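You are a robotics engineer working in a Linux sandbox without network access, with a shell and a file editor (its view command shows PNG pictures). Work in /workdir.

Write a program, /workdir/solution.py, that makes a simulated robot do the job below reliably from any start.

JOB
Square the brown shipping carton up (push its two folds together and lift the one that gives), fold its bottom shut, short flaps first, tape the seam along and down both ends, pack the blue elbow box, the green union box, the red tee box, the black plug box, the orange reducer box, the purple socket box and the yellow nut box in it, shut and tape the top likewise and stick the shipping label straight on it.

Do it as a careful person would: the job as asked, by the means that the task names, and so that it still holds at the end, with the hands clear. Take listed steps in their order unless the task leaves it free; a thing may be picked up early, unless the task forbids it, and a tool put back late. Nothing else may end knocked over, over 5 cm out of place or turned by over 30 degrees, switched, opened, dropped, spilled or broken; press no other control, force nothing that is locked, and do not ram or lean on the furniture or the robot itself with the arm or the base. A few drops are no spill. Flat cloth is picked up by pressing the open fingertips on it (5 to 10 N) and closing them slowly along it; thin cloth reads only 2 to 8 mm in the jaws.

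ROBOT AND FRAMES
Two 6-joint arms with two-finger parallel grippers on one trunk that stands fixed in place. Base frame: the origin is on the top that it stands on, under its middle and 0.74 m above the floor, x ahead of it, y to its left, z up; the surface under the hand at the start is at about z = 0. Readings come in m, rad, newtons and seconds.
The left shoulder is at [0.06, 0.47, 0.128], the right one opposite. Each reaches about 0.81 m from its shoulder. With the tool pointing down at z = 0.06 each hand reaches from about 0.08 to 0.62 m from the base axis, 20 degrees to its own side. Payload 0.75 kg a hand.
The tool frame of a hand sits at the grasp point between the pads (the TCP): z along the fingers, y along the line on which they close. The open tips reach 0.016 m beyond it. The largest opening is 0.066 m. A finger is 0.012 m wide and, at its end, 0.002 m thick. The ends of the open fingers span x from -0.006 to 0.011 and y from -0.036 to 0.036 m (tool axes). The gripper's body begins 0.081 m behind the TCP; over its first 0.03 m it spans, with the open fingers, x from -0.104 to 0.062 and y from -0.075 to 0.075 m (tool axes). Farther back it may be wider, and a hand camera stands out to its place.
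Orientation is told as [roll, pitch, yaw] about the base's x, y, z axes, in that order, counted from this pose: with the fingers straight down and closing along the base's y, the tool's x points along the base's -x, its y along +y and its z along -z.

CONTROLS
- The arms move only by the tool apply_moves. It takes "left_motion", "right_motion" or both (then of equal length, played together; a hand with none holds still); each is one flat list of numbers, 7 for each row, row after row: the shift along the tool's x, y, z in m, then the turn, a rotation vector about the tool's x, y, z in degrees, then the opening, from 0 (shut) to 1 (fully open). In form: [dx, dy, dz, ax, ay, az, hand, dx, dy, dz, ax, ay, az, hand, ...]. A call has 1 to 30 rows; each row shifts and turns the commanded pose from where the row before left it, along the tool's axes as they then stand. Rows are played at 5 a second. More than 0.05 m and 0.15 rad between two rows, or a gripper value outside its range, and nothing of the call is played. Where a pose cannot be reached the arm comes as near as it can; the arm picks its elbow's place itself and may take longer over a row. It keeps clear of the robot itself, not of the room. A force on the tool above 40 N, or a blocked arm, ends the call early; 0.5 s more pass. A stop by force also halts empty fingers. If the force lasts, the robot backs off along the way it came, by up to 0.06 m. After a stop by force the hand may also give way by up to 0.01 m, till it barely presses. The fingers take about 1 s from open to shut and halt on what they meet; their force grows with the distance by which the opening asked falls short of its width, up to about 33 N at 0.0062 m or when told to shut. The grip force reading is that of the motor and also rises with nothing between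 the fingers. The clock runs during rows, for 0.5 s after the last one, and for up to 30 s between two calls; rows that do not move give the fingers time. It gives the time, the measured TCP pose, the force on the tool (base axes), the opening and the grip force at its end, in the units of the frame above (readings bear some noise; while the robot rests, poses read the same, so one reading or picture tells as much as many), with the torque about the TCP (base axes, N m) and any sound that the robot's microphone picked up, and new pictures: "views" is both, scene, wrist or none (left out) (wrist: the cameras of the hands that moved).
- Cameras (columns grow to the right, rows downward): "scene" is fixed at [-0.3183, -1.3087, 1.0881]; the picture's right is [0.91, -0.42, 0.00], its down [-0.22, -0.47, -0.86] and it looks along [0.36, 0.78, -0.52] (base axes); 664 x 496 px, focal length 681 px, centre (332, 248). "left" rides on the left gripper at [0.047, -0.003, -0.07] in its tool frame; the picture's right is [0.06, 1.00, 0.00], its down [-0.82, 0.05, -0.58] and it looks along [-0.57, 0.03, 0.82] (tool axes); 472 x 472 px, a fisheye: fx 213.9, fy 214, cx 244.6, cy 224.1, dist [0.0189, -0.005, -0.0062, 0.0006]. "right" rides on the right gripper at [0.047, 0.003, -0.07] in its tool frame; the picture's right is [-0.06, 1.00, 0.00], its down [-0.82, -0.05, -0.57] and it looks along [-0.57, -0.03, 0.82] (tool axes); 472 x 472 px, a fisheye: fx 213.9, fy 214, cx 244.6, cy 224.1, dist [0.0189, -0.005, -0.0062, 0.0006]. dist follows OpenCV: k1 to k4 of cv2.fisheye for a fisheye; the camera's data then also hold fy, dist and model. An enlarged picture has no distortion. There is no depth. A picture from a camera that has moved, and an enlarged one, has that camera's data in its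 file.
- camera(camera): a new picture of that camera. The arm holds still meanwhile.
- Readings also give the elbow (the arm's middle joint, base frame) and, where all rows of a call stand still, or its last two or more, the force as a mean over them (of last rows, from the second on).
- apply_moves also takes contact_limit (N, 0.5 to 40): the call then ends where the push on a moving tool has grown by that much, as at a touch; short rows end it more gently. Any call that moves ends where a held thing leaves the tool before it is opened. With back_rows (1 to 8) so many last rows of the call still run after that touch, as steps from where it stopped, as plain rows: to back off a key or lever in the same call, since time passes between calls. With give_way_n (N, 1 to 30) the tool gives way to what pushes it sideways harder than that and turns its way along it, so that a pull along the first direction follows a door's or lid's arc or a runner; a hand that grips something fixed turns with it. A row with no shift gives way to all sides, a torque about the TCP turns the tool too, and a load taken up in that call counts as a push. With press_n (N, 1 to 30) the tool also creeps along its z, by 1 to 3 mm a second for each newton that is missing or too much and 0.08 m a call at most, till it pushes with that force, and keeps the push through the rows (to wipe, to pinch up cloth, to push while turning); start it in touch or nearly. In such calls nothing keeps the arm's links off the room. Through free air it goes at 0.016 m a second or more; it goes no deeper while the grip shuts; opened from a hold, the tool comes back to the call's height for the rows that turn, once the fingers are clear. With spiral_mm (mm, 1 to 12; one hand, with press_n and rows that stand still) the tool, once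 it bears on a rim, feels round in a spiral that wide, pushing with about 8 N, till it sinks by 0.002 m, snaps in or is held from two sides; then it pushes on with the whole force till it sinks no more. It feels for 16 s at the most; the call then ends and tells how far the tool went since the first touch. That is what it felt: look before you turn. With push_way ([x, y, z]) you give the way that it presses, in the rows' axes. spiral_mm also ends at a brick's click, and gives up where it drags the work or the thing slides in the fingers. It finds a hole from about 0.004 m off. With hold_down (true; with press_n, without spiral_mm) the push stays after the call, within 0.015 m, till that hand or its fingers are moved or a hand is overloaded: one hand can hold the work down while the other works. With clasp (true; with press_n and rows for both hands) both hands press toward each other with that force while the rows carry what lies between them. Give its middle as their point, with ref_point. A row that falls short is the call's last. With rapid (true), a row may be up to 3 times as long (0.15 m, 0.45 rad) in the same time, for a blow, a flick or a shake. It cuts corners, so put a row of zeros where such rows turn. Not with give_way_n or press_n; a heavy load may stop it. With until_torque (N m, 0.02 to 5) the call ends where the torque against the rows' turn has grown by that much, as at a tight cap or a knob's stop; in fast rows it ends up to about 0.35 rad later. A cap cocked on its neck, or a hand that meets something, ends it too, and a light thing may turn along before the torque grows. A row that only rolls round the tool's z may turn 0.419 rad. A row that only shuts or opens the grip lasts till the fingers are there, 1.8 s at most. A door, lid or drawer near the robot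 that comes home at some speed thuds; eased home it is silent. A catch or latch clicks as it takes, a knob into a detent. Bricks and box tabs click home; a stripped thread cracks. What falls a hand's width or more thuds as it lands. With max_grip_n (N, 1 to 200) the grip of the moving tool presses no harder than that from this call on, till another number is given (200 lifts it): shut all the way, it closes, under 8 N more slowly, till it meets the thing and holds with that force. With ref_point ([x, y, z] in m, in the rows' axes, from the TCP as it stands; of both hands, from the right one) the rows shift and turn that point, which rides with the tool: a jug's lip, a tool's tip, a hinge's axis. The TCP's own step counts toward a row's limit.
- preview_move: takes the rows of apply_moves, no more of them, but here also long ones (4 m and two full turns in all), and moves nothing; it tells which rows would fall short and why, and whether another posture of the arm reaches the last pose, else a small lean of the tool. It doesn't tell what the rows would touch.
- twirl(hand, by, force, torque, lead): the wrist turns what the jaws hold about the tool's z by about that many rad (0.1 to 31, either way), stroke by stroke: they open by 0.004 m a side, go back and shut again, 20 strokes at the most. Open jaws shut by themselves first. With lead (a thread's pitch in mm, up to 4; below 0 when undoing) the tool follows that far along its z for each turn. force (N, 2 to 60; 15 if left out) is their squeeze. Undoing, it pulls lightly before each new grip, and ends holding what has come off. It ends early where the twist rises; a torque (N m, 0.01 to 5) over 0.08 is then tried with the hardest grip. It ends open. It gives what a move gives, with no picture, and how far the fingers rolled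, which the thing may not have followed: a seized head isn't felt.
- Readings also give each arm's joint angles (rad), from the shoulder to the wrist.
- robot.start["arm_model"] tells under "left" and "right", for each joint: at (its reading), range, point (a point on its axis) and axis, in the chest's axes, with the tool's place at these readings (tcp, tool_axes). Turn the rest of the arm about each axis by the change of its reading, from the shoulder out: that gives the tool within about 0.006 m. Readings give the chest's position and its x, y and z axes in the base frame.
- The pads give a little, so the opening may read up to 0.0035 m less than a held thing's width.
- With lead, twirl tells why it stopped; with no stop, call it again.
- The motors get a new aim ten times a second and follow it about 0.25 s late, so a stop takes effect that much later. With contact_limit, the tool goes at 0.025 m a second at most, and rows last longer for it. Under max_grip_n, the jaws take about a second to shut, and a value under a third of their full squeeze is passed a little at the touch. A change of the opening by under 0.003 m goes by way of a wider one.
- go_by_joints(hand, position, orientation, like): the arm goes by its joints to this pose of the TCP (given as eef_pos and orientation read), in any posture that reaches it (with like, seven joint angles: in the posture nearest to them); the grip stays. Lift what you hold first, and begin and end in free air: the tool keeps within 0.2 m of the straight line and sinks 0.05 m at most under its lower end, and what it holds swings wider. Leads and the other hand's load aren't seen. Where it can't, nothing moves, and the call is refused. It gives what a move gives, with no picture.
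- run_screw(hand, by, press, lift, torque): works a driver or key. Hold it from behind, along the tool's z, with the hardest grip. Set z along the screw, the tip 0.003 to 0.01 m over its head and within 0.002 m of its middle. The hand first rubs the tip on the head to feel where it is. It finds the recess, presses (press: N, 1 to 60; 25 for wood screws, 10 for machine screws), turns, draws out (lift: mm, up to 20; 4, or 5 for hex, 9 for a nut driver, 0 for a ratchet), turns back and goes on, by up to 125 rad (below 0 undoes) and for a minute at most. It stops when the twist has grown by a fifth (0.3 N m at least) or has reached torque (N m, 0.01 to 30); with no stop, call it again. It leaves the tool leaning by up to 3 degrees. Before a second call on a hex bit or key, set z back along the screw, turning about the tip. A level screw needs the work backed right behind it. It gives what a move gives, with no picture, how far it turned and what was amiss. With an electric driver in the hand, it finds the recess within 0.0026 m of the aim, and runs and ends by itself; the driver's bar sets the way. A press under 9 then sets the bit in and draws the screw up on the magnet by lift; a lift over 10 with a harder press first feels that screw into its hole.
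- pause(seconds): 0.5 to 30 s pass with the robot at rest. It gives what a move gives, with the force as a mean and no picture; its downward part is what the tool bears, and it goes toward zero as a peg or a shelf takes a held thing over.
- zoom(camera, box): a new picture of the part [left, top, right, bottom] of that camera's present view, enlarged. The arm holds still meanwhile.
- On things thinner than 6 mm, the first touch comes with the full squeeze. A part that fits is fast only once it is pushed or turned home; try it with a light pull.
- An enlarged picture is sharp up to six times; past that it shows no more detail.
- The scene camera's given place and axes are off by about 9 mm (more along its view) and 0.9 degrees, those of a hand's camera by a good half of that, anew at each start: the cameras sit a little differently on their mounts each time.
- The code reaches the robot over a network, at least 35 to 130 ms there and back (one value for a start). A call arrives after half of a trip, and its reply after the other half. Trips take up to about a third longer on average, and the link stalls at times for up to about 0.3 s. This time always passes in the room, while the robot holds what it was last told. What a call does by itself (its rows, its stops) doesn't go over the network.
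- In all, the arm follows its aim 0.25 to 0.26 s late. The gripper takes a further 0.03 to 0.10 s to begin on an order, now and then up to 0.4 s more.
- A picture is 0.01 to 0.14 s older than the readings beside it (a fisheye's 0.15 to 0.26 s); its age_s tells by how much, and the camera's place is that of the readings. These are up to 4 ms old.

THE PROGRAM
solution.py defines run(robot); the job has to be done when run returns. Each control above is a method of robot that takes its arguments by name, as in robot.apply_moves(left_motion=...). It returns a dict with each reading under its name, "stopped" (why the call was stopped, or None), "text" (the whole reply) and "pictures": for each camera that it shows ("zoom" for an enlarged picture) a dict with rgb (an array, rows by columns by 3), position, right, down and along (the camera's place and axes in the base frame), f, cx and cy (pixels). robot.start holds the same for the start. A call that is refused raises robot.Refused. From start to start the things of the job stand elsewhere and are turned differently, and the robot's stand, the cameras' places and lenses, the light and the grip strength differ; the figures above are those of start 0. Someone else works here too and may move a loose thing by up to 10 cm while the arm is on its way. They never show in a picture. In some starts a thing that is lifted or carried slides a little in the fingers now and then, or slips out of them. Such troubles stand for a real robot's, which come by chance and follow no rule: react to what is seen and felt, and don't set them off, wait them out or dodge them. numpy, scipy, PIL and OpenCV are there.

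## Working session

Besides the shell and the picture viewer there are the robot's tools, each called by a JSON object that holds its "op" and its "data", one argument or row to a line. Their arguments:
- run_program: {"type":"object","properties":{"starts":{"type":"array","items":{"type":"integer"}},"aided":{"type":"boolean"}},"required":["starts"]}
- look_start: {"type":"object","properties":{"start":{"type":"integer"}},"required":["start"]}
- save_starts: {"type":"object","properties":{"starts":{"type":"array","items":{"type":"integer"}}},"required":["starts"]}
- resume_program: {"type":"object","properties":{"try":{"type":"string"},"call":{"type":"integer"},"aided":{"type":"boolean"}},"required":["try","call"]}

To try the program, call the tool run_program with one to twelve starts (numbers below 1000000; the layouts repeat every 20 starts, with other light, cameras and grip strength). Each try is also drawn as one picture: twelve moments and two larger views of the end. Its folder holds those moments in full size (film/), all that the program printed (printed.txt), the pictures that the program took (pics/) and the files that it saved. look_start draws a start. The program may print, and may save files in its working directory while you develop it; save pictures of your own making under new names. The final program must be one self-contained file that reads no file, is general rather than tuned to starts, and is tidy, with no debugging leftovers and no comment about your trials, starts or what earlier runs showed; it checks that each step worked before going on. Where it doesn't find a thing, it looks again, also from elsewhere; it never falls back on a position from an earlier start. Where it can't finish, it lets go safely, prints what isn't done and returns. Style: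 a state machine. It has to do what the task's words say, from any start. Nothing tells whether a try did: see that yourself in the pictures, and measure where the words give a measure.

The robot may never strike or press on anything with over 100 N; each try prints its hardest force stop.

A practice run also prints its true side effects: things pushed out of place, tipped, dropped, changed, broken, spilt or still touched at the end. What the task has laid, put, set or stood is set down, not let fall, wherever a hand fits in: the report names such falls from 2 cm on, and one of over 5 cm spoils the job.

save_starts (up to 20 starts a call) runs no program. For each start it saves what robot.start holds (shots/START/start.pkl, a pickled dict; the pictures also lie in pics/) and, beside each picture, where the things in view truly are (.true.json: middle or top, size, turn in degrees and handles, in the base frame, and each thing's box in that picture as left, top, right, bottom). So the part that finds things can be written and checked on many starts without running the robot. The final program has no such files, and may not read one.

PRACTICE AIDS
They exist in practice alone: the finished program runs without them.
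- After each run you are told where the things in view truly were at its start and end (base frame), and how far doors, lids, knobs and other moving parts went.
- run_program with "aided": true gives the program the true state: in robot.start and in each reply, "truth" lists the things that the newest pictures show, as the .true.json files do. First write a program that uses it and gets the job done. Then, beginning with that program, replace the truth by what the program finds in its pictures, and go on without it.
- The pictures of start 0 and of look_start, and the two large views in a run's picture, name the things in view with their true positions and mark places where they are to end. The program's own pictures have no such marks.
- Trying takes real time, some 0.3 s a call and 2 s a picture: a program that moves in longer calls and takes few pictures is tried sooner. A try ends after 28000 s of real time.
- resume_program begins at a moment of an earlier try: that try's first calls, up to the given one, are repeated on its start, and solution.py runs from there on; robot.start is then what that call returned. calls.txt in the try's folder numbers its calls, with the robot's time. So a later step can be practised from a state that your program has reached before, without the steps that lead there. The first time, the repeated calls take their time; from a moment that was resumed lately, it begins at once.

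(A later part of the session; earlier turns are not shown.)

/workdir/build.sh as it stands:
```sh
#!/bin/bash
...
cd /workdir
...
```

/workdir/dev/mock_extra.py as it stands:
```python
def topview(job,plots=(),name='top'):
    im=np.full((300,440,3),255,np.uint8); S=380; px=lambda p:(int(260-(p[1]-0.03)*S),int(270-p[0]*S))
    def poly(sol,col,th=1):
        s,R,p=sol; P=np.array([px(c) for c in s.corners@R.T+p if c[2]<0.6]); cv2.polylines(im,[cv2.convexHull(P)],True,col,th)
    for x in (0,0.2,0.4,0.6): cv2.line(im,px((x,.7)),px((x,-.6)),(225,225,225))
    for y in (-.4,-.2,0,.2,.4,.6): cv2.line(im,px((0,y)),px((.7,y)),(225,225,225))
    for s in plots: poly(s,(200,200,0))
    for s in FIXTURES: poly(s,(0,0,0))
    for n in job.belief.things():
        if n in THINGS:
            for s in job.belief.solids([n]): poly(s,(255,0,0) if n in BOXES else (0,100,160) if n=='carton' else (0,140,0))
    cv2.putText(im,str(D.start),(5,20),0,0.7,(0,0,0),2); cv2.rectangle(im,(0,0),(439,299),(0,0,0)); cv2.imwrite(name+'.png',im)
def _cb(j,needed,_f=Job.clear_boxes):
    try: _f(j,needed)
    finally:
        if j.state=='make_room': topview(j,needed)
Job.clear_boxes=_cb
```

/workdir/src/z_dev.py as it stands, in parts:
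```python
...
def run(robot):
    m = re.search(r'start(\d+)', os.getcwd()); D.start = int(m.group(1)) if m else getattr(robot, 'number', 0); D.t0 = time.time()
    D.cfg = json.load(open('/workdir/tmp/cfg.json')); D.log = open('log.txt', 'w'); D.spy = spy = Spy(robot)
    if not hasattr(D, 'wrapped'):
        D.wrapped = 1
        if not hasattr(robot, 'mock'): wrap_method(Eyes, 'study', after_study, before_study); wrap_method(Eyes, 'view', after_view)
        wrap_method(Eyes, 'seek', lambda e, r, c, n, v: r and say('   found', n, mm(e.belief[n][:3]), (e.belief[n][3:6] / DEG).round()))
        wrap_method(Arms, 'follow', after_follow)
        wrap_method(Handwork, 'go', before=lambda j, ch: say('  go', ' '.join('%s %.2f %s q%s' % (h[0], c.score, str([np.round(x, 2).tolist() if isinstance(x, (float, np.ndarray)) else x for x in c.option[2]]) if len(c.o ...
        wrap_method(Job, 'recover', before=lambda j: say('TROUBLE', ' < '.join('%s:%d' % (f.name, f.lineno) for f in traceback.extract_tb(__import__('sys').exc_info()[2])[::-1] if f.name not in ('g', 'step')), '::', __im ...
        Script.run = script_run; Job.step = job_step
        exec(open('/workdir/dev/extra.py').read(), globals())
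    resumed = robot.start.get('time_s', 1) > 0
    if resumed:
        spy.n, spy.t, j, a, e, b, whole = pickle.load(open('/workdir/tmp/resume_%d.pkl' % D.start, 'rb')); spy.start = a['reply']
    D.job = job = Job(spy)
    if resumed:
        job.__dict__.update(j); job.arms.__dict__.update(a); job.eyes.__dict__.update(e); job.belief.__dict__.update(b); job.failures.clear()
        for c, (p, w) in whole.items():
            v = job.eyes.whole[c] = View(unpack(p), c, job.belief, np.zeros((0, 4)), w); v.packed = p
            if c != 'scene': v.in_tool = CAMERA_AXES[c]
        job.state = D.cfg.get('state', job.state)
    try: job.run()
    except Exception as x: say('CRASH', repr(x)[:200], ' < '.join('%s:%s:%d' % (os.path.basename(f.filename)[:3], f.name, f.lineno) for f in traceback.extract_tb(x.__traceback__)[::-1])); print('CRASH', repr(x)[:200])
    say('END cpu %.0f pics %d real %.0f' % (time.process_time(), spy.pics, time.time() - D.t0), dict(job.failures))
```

View /workdir/tmp/m1.png

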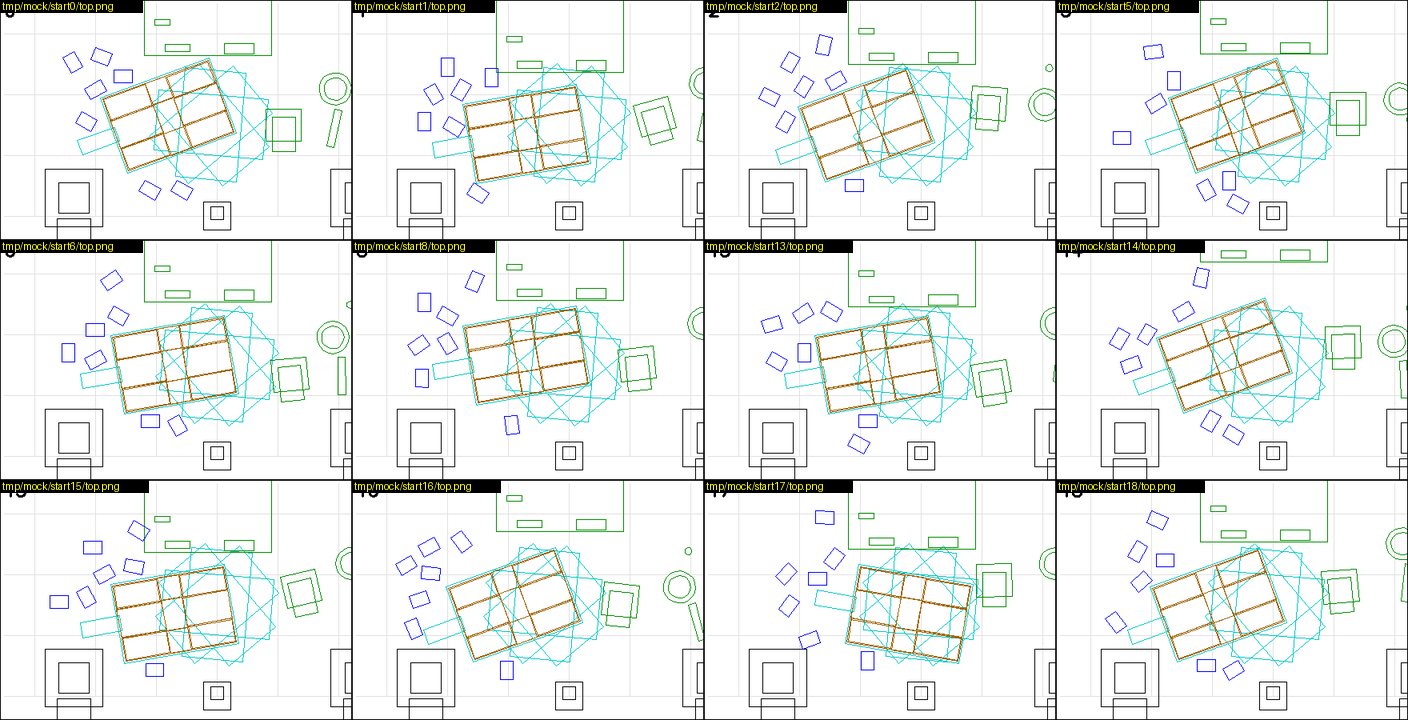

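```bash
cd /workdir; echo '{"truth":1,"snap":["lift"]}' > tmp/cfg.json; ./build.sh dev
```

```text
2338 solution.py
```

{"op": "run_program", "data": {
  "starts": [4,7,12,1],
  "aided": true
}}

```text
start 4: the program ran to its end; ended at 115 s after 47 calls; force stops 0; side effects: none; picture: runs/058_start4/film.png
truly, at the start (base frame, m): brown shipping carton middle [0.308, 0.052, 0.002], turned -83.0 degrees; blue elbow box middle [0.357, 0.365, 0.018], turned 173.0 degrees; brown shipping carton inside top [0.263, 0.047, 0.079], turned -83.0 degrees; green union box middle [0.259, 0.45, 0.018], turned -59.0 degrees; red tee box middle [0.125, 0.249, 0.018], turned -162.0 degrees; black plug box middle [0.062, 0.328, 0.018], turned -2.0 degrees; orange reducer box middle [0.221, 0.338, 0.018], turned -26.0 degrees; purple socket box middle [0.484, 0.371, 0.018], turned -23.0 degrees; yellow nut box middle [0.349, 0.243, 0.018], turned 74.0 degrees; shipping label middle [0.102, -0.268, 0.075], turned -58.0 degrees; red tape gun middle [0.375, -0.471, 0.029], turned -7.0 degrees; label feeder middle [0.124, -0.254, 0.038], turned -58.0 degrees; brown shipping carton right wall middle [0.329, -0.132, 0.004], turned to 2.0 degrees (shut 90.0, open 0.0); brown shipping carton right top flap middle [0.413, -0.122, 0.004], turned to -0.0 degrees (shut 90.0, open 0.0); brown shipping carton right bottom flap middle [0.245, -0.141, 0.004], turned to -0.0 degrees (shut 90.0, open 0.0); brown shipping carton back wall middle [0.325, -0.097, 0.011], turned to 178.0 degrees (shut 90.0, open 0.0)
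truly, at the end (base frame, m): brown shipping carton middle [0.308, 0.052, 0.002], turned -83.0 degrees; blue elbow box middle [0.357, 0.365, 0.018], turned 173.0 degrees; brown shipping carton inside top [0.263, 0.047, 0.079], turned -83.0 degrees; green union box middle [0.259, 0.45, 0.018], turned -59.0 degrees; red tee box middle [0.125, 0.249, 0.018], turned -162.0 degrees; black plug box middle [0.062, 0.328, 0.018], turned -2.0 degrees; orange reducer box middle [0.221, 0.338, 0.018], turned -26.0 degrees; purple socket box middle [0.484, 0.371, 0.018], turned -23.0 degrees; yellow nut box middle [0.349, 0.243, 0.018], turned 74.0 degrees; shipping label middle [0.102, -0.268, 0.075], turned -58.0 degrees; red tape gun middle [0.375, -0.471, 0.029], turned -7.0 degrees; label feeder middle [0.124, -0.254, 0.038], turned -58.0 degrees; brown shipping carton right wall middle [0.329, -0.132, 0.004], turned to 2.0 degrees (shut 90.0, open 0.0); brown shipping carton right top flap middle [0.413, -0.122, 0.004], turned to -0.0 degrees (shut 90.0, open 0.0); brown shipping carton right bottom flap middle [0.245, -0.141, 0.004], turned to -0.0 degrees (shut 90.0, open 0.0); brown shipping carton left top flap middle [0.388, 0.097, 0.008], turned to 0.0 degrees (shut 90.0, open 0.0)
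truly, parts that move: brown shipping carton right wall turns from 90 (shut) to 0 (open) degrees: 2 at the start, 2 to 2 on the way, 2 at the end; brown shipping carton right top flap turns from 90 (shut) to 0 (open) degrees: -0 at the start, -0 to -0 on the way, -0 at the end; brown shipping carton right bottom flap turns from 90 (shut) to 0 (open) degrees: -0 at the start, -0 to -0 on the way, -0 at the end; brown shipping carton back wall turns from 90 (shut) to 0 (open) degrees: 178 at the start, 178 to 178 on the way, 178 at the end; brown shipping carton left top flap turns from 90 (shut) to 0 (open) degrees: 0 at the start, 0 to 0 on the way, 0 at the end; brown shipping carton left wall turns from 90 (shut) to 0 (open) degrees: 2 at the start, 2 to 2 on the way, 2 at the end; brown shipping carton left bottom flap turns from 90 (shut) to 0 (open) degrees: 0 at the start, 0 to 0 on the way, 0 at the end; brown shipping carton front bottom flap turns from 90 (shut) to 0 (open) degrees: 0 at the start, 0 to 0 on the way, 0 at the end
CRASH AttributeError("'View' object has no attribute 'packed'")

start 7: the program ran to its end; ended at 104 s after 44 calls; force stops 0; side effects: none; picture: runs/058_start7/film.png
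truly, at the start (base frame, m): brown shipping carton middle [0.316, 0.112, 0.002], turned -82.0 degrees; blue elbow box middle [0.144, 0.215, 0.018], turned -134.0 degrees; brown shipping carton inside top [0.272, 0.105, 0.079], turned -82.0 degrees; green union box middle [0.438, 0.267, 0.018], turned -160.0 degrees; red tee box middle [0.499, 0.354, 0.018], turned 154.0 degrees; black plug box middle [0.404, 0.491, 0.018], turned 49.0 degrees; orange reducer box middle [0.1, 0.298, 0.018], turned -158.0 degrees; purple socket box middle [0.275, 0.377, 0.018], turned 20.0 degrees; yellow nut box middle [0.305, 0.284, 0.018], turned -18.0 degrees; shipping label middle [0.214, -0.229, 0.075], turned -85.0 degrees; red tape gun middle [0.377, -0.402, 0.029], turned 4.0 degrees; label feeder middle [0.24, -0.227, 0.038], turned -85.0 degrees; brown shipping carton left wall middle [0.312, 0.146, 0.008], turned to 2.0 degrees (shut 90.0, open 0.0); brown shipping carton left bottom flap middle [0.228, 0.135, 0.008], turned to 0.0 degrees (shut 90.0, open 0.0); brown shipping carton left top flap middle [0.396, 0.158, 0.008], turned to 0.0 degrees (shut 90.0, open 0.0); brown shipping carton front bottom flap middle [0.229, 0.099, 0.002], turned to 0.0 degrees (shut 90.0, open 0.0)
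truly, at the end (base frame, m): brown shipping carton middle [0.316, 0.112, 0.002], turned -82.0 degrees; blue elbow box middle [0.144, 0.215, 0.018], turned -134.0 degrees; brown shipping carton inside top [0.272, 0.105, 0.079], turned -82.0 degrees; green union box middle [0.438, 0.267, 0.018], turned -160.0 degrees; red tee box middle [0.499, 0.354, 0.018], turned 154.0 degrees; black plug box middle [0.404, 0.491, 0.018], turned 49.0 degrees; orange reducer box middle [0.1, 0.298, 0.018], turned -158.0 degrees; purple socket box middle [0.275, 0.377, 0.018], turned 20.0 degrees; yellow nut box middle [0.305, 0.284, 0.018], turned -18.0 degrees; shipping label middle [0.214, -0.229, 0.075], turned -85.0 degrees; red tape gun middle [0.377, -0.402, 0.029], turned 4.0 degrees; label feeder middle [0.24, -0.227, 0.038], turned -85.0 degrees; brown shipping carton left top flap middle [0.396, 0.158, 0.008], turned to 0.0 degrees (shut 90.0, open 0.0); brown shipping carton left wall middle [0.312, 0.146, 0.008], turned to 2.0 degrees (shut 90.0, open 0.0); brown shipping carton front top flap middle [0.404, 0.124, 0.002], turned to 0.0 degrees (shut 90.0, open 0.0); brown shipping carton left bottom flap middle [0.228, 0.135, 0.008], turned to 0.0 degrees (shut 90.0, open 0.0)
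truly, parts that move: brown shipping carton left wall turns from 90 (shut) to 0 (open) degrees: 2 at the start, 2 to 2 on the way, 2 at the end; brown shipping carton left bottom flap turns from 90 (shut) to 0 (open) degrees: 0 at the start, 0 to 0 on the way, 0 at the end; brown shipping carton left top flap turns from 90 (shut) to 0 (open) degrees: 0 at the start, 0 to 0 on the way, 0 at the end; brown shipping carton front bottom flap turns from 90 (shut) to 0 (open) degrees: 0 at the start, 0 to 0 on the way, 0 at the end; brown shipping carton front top flap turns from 90 (shut) to 0 (open) degrees: 0 at the start, 0 to 0 on the way, 0 at the end; brown shipping carton back wall turns from 90 (shut) to 0 (open) degrees: 178 at the start, 178 to 178 on the way, 178 at the end; brown shipping carton back bottom flap turns from 90 (shut) to 0 (open) degrees: 0 at the start, 0 to 0 on the way, 0 at the end; brown shipping carton right bottom flap turns from 90 (shut) to 0 (open) degrees: -0 at the start, -0 to -0 on the way, -0 at the end
CRASH AttributeError("'View' object has no attribute 'packed'")

start 12: the program ran to its end; ended at 124 s after 49 calls; force stops 0; side effects: none; picture: runs/058_start12/film.png
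truly, at the start (base frame, m): brown shipping carton middle [0.364, 0.108, 0.002], turned -90.0 degrees; blue elbow box middle [0.27, 0.538, 0.018], turned -24.0 degrees; brown shipping carton inside top [0.319, 0.108, 0.079], turned -90.0 degrees; green union box middle [0.252, 0.298, 0.018], turned -36.0 degrees; red tee box middle [0.488, 0.435, 0.018], turned -62.0 degrees; black plug box middle [0.423, 0.347, 0.018], turned -146.0 degrees; orange reducer box middle [0.14, 0.148, 0.018], turned -14.0 degrees; purple socket box middle [0.256, 0.4, 0.018], turned 43.0 degrees; yellow nut box middle [0.599, 0.293, 0.018], turned 71.0 degrees; shipping label middle [0.307, -0.234, 0.075], turned -88.0 degrees; red tape gun middle [0.329, -0.403, 0.029], turned 11.0 degrees; label feeder middle [0.333, -0.233, 0.038], turned -88.0 degrees; orange t-shirt middle [0.23, -0.793, 0.026]; brown shipping carton left wall middle [0.364, 0.143, 0.008], turned to 2.0 degrees (shut 90.0, open 0.0); brown shipping carton left bottom flap middle [0.279, 0.143, 0.008], turned to 0.0 degrees (shut 90.0, open 0.0); brown shipping carton right top flap middle [0.45, -0.076, 0.004], turned to -0.0 degrees (shut 90.0, open 0.0)
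truly, at the end (base frame, m): brown shipping carton middle [0.364, 0.108, 0.002], turned -90.0 degrees; blue elbow box middle [0.27, 0.538, 0.018], turned -24.0 degrees; brown shipping carton inside top [0.319, 0.108, 0.079], turned -90.0 degrees; green union box middle [0.252, 0.298, 0.018], turned -36.0 degrees; red tee box middle [0.488, 0.435, 0.018], turned -62.0 degrees; black plug box middle [0.423, 0.347, 0.018], turned -146.0 degrees; orange reducer box middle [0.14, 0.148, 0.018], turned -14.0 degrees; purple socket box middle [0.256, 0.4, 0.018], turned 43.0 degrees; yellow nut box middle [0.599, 0.293, 0.018], turned 71.0 degrees; shipping label middle [0.307, -0.234, 0.075], turned -88.0 degrees; red tape gun middle [0.329, -0.403, 0.029], turned 11.0 degrees; label feeder middle [0.333, -0.233, 0.038], turned -88.0 degrees; brown shipping carton left bottom flap middle [0.279, 0.143, 0.008], turned to 0.0 degrees (shut 90.0, open 0.0); brown shipping carton left wall middle [0.364, 0.143, 0.008], turned to 2.0 degrees (shut 90.0, open 0.0); brown shipping carton front bottom flap middle [0.275, 0.108, 0.002], turned to 0.0 degrees (shut 90.0, open 0.0); brown shipping carton right bottom flap middle [0.28, -0.077, 0.004], turned to -0.0 degrees (shut 90.0, open 0.0)
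truly, parts that move: brown shipping carton left wall turns from 90 (shut) to 0 (open) degrees: 2 at the start, 2 to 2 on the way, 2 at the end; brown shipping carton left bottom flap turns from 90 (shut) to 0 (open) degrees: 0 at the start, 0 to 0 on the way, 0 at the end; brown shipping carton right top flap turns from 90 (shut) to 0 (open) degrees: -0 at the start, -0 to -0 on the way, -0 at the end; brown shipping carton left top flap turns from 90 (shut) to 0 (open) degrees: 0 at the start, 0 to 0 on the way, 0 at the end; brown shipping carton front bottom flap turns from 90 (shut) to 0 (open) degrees: 0 at the start, 0 to 0 on the way, 0 at the end; brown shipping carton front top flap turns from 90 (shut) to 0 (open) degrees: 0 at the start, 0 to 0 on the way, 0 at the end; brown shipping carton back bottom flap turns from 90 (shut) to 0 (open) degrees: 0 at the start, 0 to 0 on the way, 0 at the end; brown shipping carton back wall turns from 90 (shut) to 0 (open) degrees: 178 at the start, 178 to 178 on the way, 178 at the end
CRASH AttributeError("'View' object has no attribute 'packed'")

start 1: the program ran to its end; ended at 125 s after 55 calls; force stops 0; side effects: none; picture: runs/058_start1/film.png
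truly, at the start (base frame, m): brown shipping carton middle [0.18, 0.066, 0.002], turned -86.0 degrees; blue elbow box middle [0.288, 0.231, 0.018], turned 93.0 degrees; brown shipping carton inside top [0.135, 0.062, 0.079], turned -86.0 degrees; green union box middle [0.455, 0.255, 0.018], turned 0.0 degrees; red tee box middle [0.179, 0.283, 0.018], turned -67.0 degrees; black plug box middle [0.384, 0.334, 0.018], turned 122.0 degrees; orange reducer box middle [0.074, 0.299, 0.018], turned -124.0 degrees; purple socket box middle [0.064, 0.202, 0.018], turned 83.0 degrees; yellow nut box middle [0.294, 0.379, 0.018], turned 58.0 degrees; shipping label middle [0.297, -0.29, 0.075], turned -74.0 degrees; brown shipping carton back top flap middle [0.28, -0.077, 0.011], turned to 0.0 degrees (shut 90.0, open 0.0); brown shipping carton front top flap middle [0.268, 0.072, 0.002], turned to 0.0 degrees (shut 90.0, open 0.0); brown shipping carton left top flap middle [0.262, 0.107, 0.008], turned to 0.0 degrees (shut 90.0, open 0.0); brown shipping carton back wall middle [0.191, -0.084, 0.011], turned to 178.0 degrees (shut 90.0, open 0.0); brown shipping carton left wall middle [0.177, 0.101, 0.008], turned to 2.0 degrees (shut 90.0, open 0.0); carton leaflet middle [0.547, -0.044, 0.133], turned -93.0 degrees
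truly, at the end (base frame, m): brown shipping carton middle [0.18, 0.066, 0.002], turned -86.0 degrees; blue elbow box middle [0.288, 0.231, 0.018], turned 93.0 degrees; brown shipping carton inside top [0.135, 0.062, 0.079], turned -86.0 degrees; green union box middle [0.455, 0.255, 0.018], turned 0.0 degrees; red tee box middle [0.179, 0.283, 0.018], turned -67.0 degrees; black plug box middle [0.384, 0.334, 0.018], turned 122.0 degrees; orange reducer box middle [0.074, 0.299, 0.018], turned -124.0 degrees; purple socket box middle [0.064, 0.202, 0.018], turned 83.0 degrees; yellow nut box middle [0.294, 0.379, 0.018], turned 58.0 degrees; shipping label middle [0.297, -0.29, 0.075], turned -74.0 degrees; red tape gun middle [0.347, -0.464, 0.029], turned -4.0 degrees; brown shipping carton left wall middle [0.177, 0.101, 0.008], turned to 2.0 degrees (shut 90.0, open 0.0); brown shipping carton left bottom flap middle [0.093, 0.094, 0.008], turned to 0.0 degrees (shut 90.0, open 0.0); brown shipping carton left top flap middle [0.262, 0.107, 0.008], turned to 0.0 degrees (shut 90.0, open 0.0); label feeder middle [0.322, -0.283, 0.038], turned -74.0 degrees; brown shipping carton front bottom flap middle [0.091, 0.059, 0.002], turned to 0.0 degrees (shut 90.0, open 0.0)
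truly, parts that move: brown shipping carton back top flap turns from 90 (shut) to 0 (open) degrees: 0 at the start, 0 to 0 on the way, 0 at the end; brown shipping carton front top flap turns from 90 (shut) to 0 (open) degrees: 0 at the start, 0 to 0 on the way, 0 at the end; brown shipping carton left top flap turns from 90 (shut) to 0 (open) degrees: 0 at the start, 0 to 0 on the way, 0 at the end; brown shipping carton back wall turns from 90 (shut) to 0 (open) degrees: 178 at the start, 178 to 178 on the way, 178 at the end; brown shipping carton left wall turns from 90 (shut) to 0 (open) degrees: 2 at the start, 2 to 2 on the way, 2 at the end; brown shipping carton right top flap turns from 90 (shut) to 0 (open) degrees: -0 at the start, -0 to -0 on the way, -0 at the end; brown shipping carton right wall turns from 90 (shut) to 0 (open) degrees: 2 at the start, 2 to 2 on the way, 2 at the end; brown shipping carton left bottom flap turns from 90 (shut) to 0 (open) degrees: 0 at the start, 0 to 0 on the way, 0 at the end
CRASH AttributeError("'View' object has no attribute 'packed'")
```

```bash
cd /workdir; sed -i "s/if not hasattr(robot, 'mock'):/if type(robot).__name__ != 'Mock':/" src/z_dev.py; cut -c1-140 runs/058_start1/log.txt; grep -h "found\|STOP\|TROUBLE" runs/058_start{4,7,12}/log.txt | cut -c1-100 | paste - - - | column -t -s$'\t' | cut -c1-200
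```

```text
#0 t0 ===== survey cpu 1 pics 0 real 0
#5 t7    found carton [223  -8   7] [-86.  90.   0.]
#5 t7    found gun [ 373 -477   29] [-2.  0. -0.]
#5 t7    found feeder [ 349 -289   36] [-75.   0.   0.]
#5 t7    found leaflet [491 -36   0] [-4. -0. 30.]
#5 t7    found blue [327 238  18] [266.   0.  -0.]
#5 t7    found green [498 264  18] [-11.  -0.  -0.]
#5 t7    found black [423 333  18] [-52.   0.   0.]
#5 t7    found orange [ 474 -481   18] [157.   0.  -0.]
#5 t7    found yellow [334 384  18] [58.  0.  0.]
#5 t7   go l 0.97  q[-1.2  0.2  1.3 -0.   1.6  0. ]
#9 t20    found red [212 287  18] [116.   0.  -0.]
#19 t52   go l 0.86  q[-0.8 -0.4  2.  -0.   1.7 -0. ]
#21 t57    found red [206 283  18] [115.   0.   0.]
#21 t57   go l 0.89  q[-0.4 -0.4  2.1 -0.   1.2  0. ]
#24 t61   go r 0.97  q[ 1.2  0.1  1.4 -0.   1.6  0. ]
#38 t101   go r 0.91  q[ 0.9 -0.7  2.2 -0.   1.7  0.1]
#40 t107   go r 0.98  q[ 0.4 -0.1  1.7  0.   1.5  0. ]
#45 t112   go l 0.71  q[-0.6 -0.5  2.1 -0.   1.8 -0. ]
#46 t115     apply_moves STOP stopped in row 7 (left hand): the arm was blocked (upper arm on something outside); the commanded pose is now 
#47 t116     go_by_joints   the left upper arm leant on something, up to 12 N / hardest press of base, trunk or arm so far: 67 N / stops so 
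#48 t117     apply_moves STOP stopped in row 3 (left hand): the arm was blocked (upper arm on something outside); the commanded pose is now 
#49 t118     go_by_joints   the left upper arm leant on something, up to 9 N / hardest press of base, trunk or arm so far: 67 N / stops so f
#50 t119     apply_moves STOP stopped in row 2 (left hand): the arm was blocked; the commanded pose is now the measured one the left upper a
#50 t119   go l 0.99  q[-0.2 -0.4  2.  -0.   1.2  0. ]
#51 t120     go_by_joints   the left upper arm leant on something, up to 10 N / hardest press of base, trunk or arm so far: 67 N / stops so 
#52 t122     apply_moves   hardest press of base, trunk or arm so far: 67 N / stops so far: 3
#53 t122   go l 0.88  q[-1.2 -0.2  1.8 -0.   1.5 -0. ]
#54 t125     apply_moves   hardest press of base, trunk or arm so far: 67 N / stops so far: 3
#55 t125    found purple [ 89 204  18] [84.  0. -0.]
#55 t125 CRASH AttributeError("'View' object has no attribute 'packed'") sol:checkpoint:2307 < sol:job_step:2302 < sol:run:2167 < sol:run:23
#55 t125 END cpu 13 pics 21 real 201 {}bash: column: command not found
```

```bash
cd /workdir; sed -n 44,50p runs/058_start1/calls.txt | cut -c1-420; grep -c STOP runs/058_start{4,7,12}/log.txt; grep -h "found" runs/058_start{4,7,12}/log.txt | cut -c1-62 | sed 's/  */ /g' | paste - - - | cut -c1-200; ls runs/058_start1/film runs/058_start1/pics | tr '\n' ' '
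```

```text
44 112.1 s zoom
45 112.8 s camera
46 115.1 s apply_moves
47 115.9 s go_by_joints
48 117.1 s apply_moves
49 117.9 s go_by_joints
50 119.2 s apply_moves
runs/058_start4/log.txt:0
runs/058_start7/log.txt:0
runs/058_start12/log.txt:0
#5 t5 found carton [295 1 7] [-82. 90. 0.]	#5 t5 found gun [ 371 -471 29] [34. 0. -0.]	#5 t5 found leaflet [432 38 0] [ 3. -0. 30.]
#5 t5 found blue [325 372 18] [-5. 0. 0.]	#5 t5 found red [100 258 18] [19. 0. -0.]	#5 t5 found yellow [321 260 18] [73. -0. 0.]
#10 t21 found feeder [ 110 -250 37] [-58. 0. 0.]	#19 t51 found purple [465 377 18] [156. 0. 0.]	#23 t62 found green [243 459 18] [121. -0. -0.]
#23 t62 found black [ 45 338 18] [-0. 0. 0.]	#23 t62 found orange [204 348 18] [154. 0. -0.]	#28 t68 found feeder [ 120 -237 37] [-57. 0. -0.]
#33 t82 found feeder [ 121 -238 36] [-69. -0. -0.]	#40 t102 found feeder [ 118 -250 37] [-57. -0. 0.]	#5 t5 found carton [333 58 7] [-82. 90. 0.]
#5 t5 found gun [ 379 -387 29] [ 5. -0. -0.]	#5 t5 found feeder [ 242 -215 36] [-84. 0. 0.]	#5 t5 found leaflet [503 -32 0] [-9. -0. 30.]
#5 t5 found blue [149 218 18] [45. 0. 0.]	#5 t5 found red [495 366 18] [150. 0. 0.]	#5 t5 found black [401 507 18] [52. 0. 0.]
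#5 t5 found orange [101 309 18] [24. 0. 0.]	#5 t5 found purple [275 392 18] [23. 0. 0.]	#5 t5 found yellow [306 303 18] [-18. -0. -0.]
#7 t10 found green [440 280 18] [20. -0. 0.]	#5 t5 found carton [368 57 7] [-90. 90. -0.]	#5 t5 found feeder [ 337 -220 36] [-87. 0. 0.]
#5 t5 found black [427 354 18] [38. 0. 0.]	#5 t5 found purple [257 413 18] [47. 0. 0.]	#7 t10 found orange [150 156 18] [-15. 0. -0.]
#7 t10 found yellow [610 301 18] [69. -0. 0.]	#9 t16 found leaflet [503 26 0] [ 5. 0. 30.]	#15 t39 found green [256 305 18] [144. 0. 0.]
#24 t63 found red [507 454 18] [117. -0. -0.]	#44 t118 found gun [ 334 -399 29] [11. 0. -0.]	#49 t124 found blue [274 548 18] [-24. 0. -0.]
runs/058_start1/film: 00_0s.png 01_13s.png 02_20s.png 03_34s.png 04_43s.png 05_57s.png 06_64s.png 07_83s.png 08_93s.png 09_107s.png 10_113s.png 11_125s.png  runs/058_start1/pics: 000_left.json 000_left.png 000_right.json 000_right.png 000_scene.json 000_scene.png 006_zoom.json 006_zoom.png 009_left.json 009_left.png 012_left.json 012_left.png 015_left.json 015_left.png 019_left.json 019_left.png 023_left.json 023_left.png 026_left.json 026_left.png 029_left.json 029_left.png 031_left.json 031_left.png 035_right.json 035_right.png 037_right.json 037_right.png 040_right.json 040_right.png 044_right.json 044_right.png 047_right.json 047_right.png 051_right.json 051_right.png 054_right.json 054_right.png 056_right.json 056_right.png 058_zoom.json 058_zoom.png 059_scene.json 059_scene.png 068_left.json 068_left.png 070_left.json 070_left.png 
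```

View /workdir/runs/058_start1/film.png

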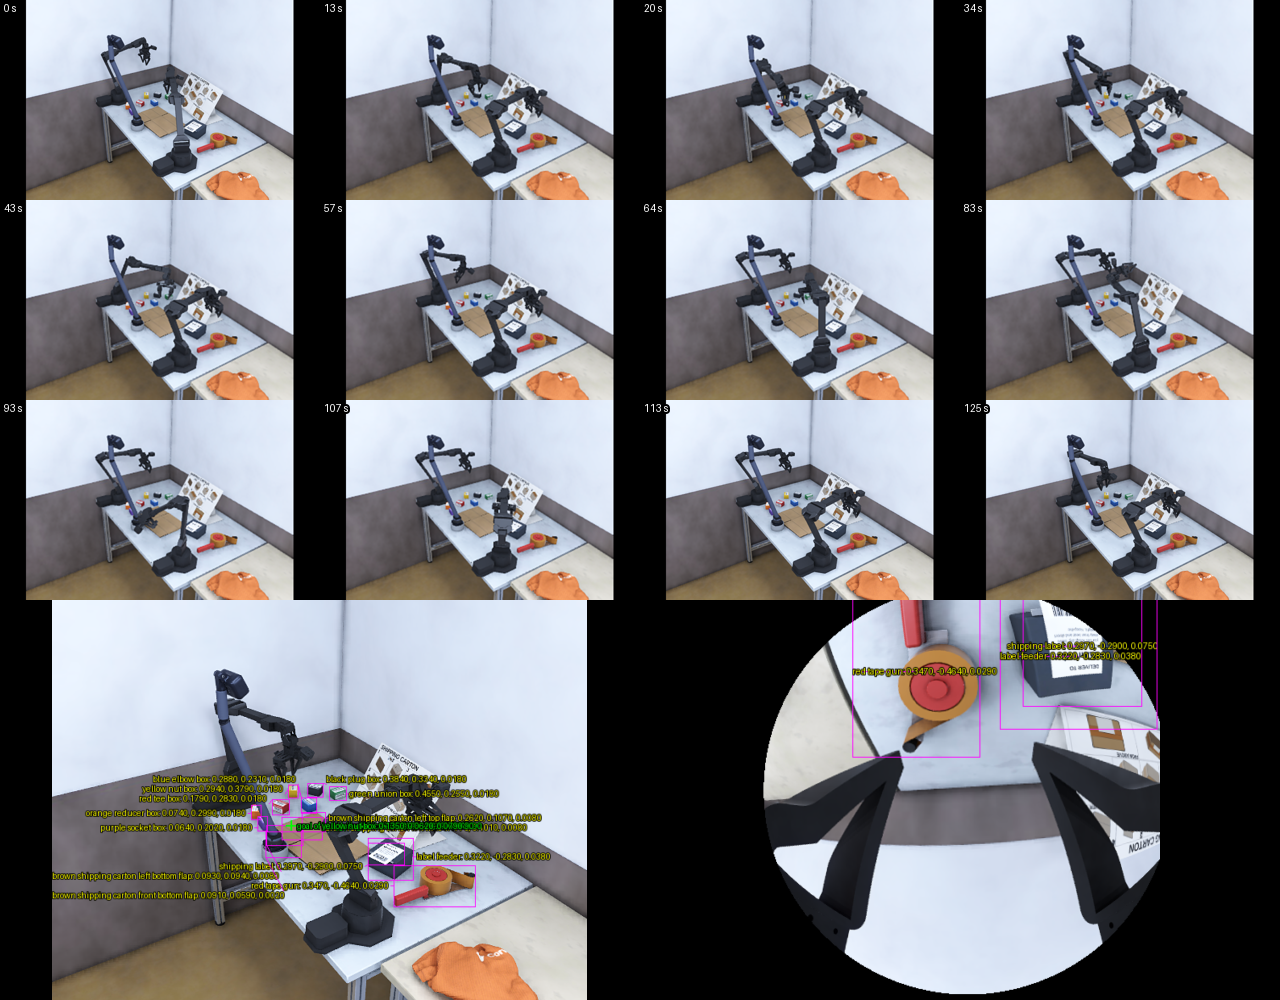

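```bash
cd /workdir; ls; wc -l src/*.py; cat build.sh
```

```text
__pycache__
build.sh
dev
pics
runs
shots
solution.py
src
start0
tmp
   100 src/a_geometry.py
   116 src/b_arm.py
   169 src/c_things.py
   150 src/d_belief.py
   385 src/e_view.py
   388 src/f_arms.py
   167 src/g_eyes.py
   173 src/h_handwork.py
    71 src/i_survey.py
   166 src/j_boxes.py
   231 src/k_squaring.py
    54 src/y_job.py
   167 src/z_dev.py
  2337 total
#!/bin/bash
# build.sh [dev]
cd /workdir
if [ "$1" = dev ]; then (echo "import os; os.environ['OPENBLAS_NUM_THREADS']='1'"; cat src/[a-z]_*.py) > solution.py; else cat src/[a-y]_*.py > solution.py; fi
python3 -m py_compile solution.py && wc -l solution.py
```

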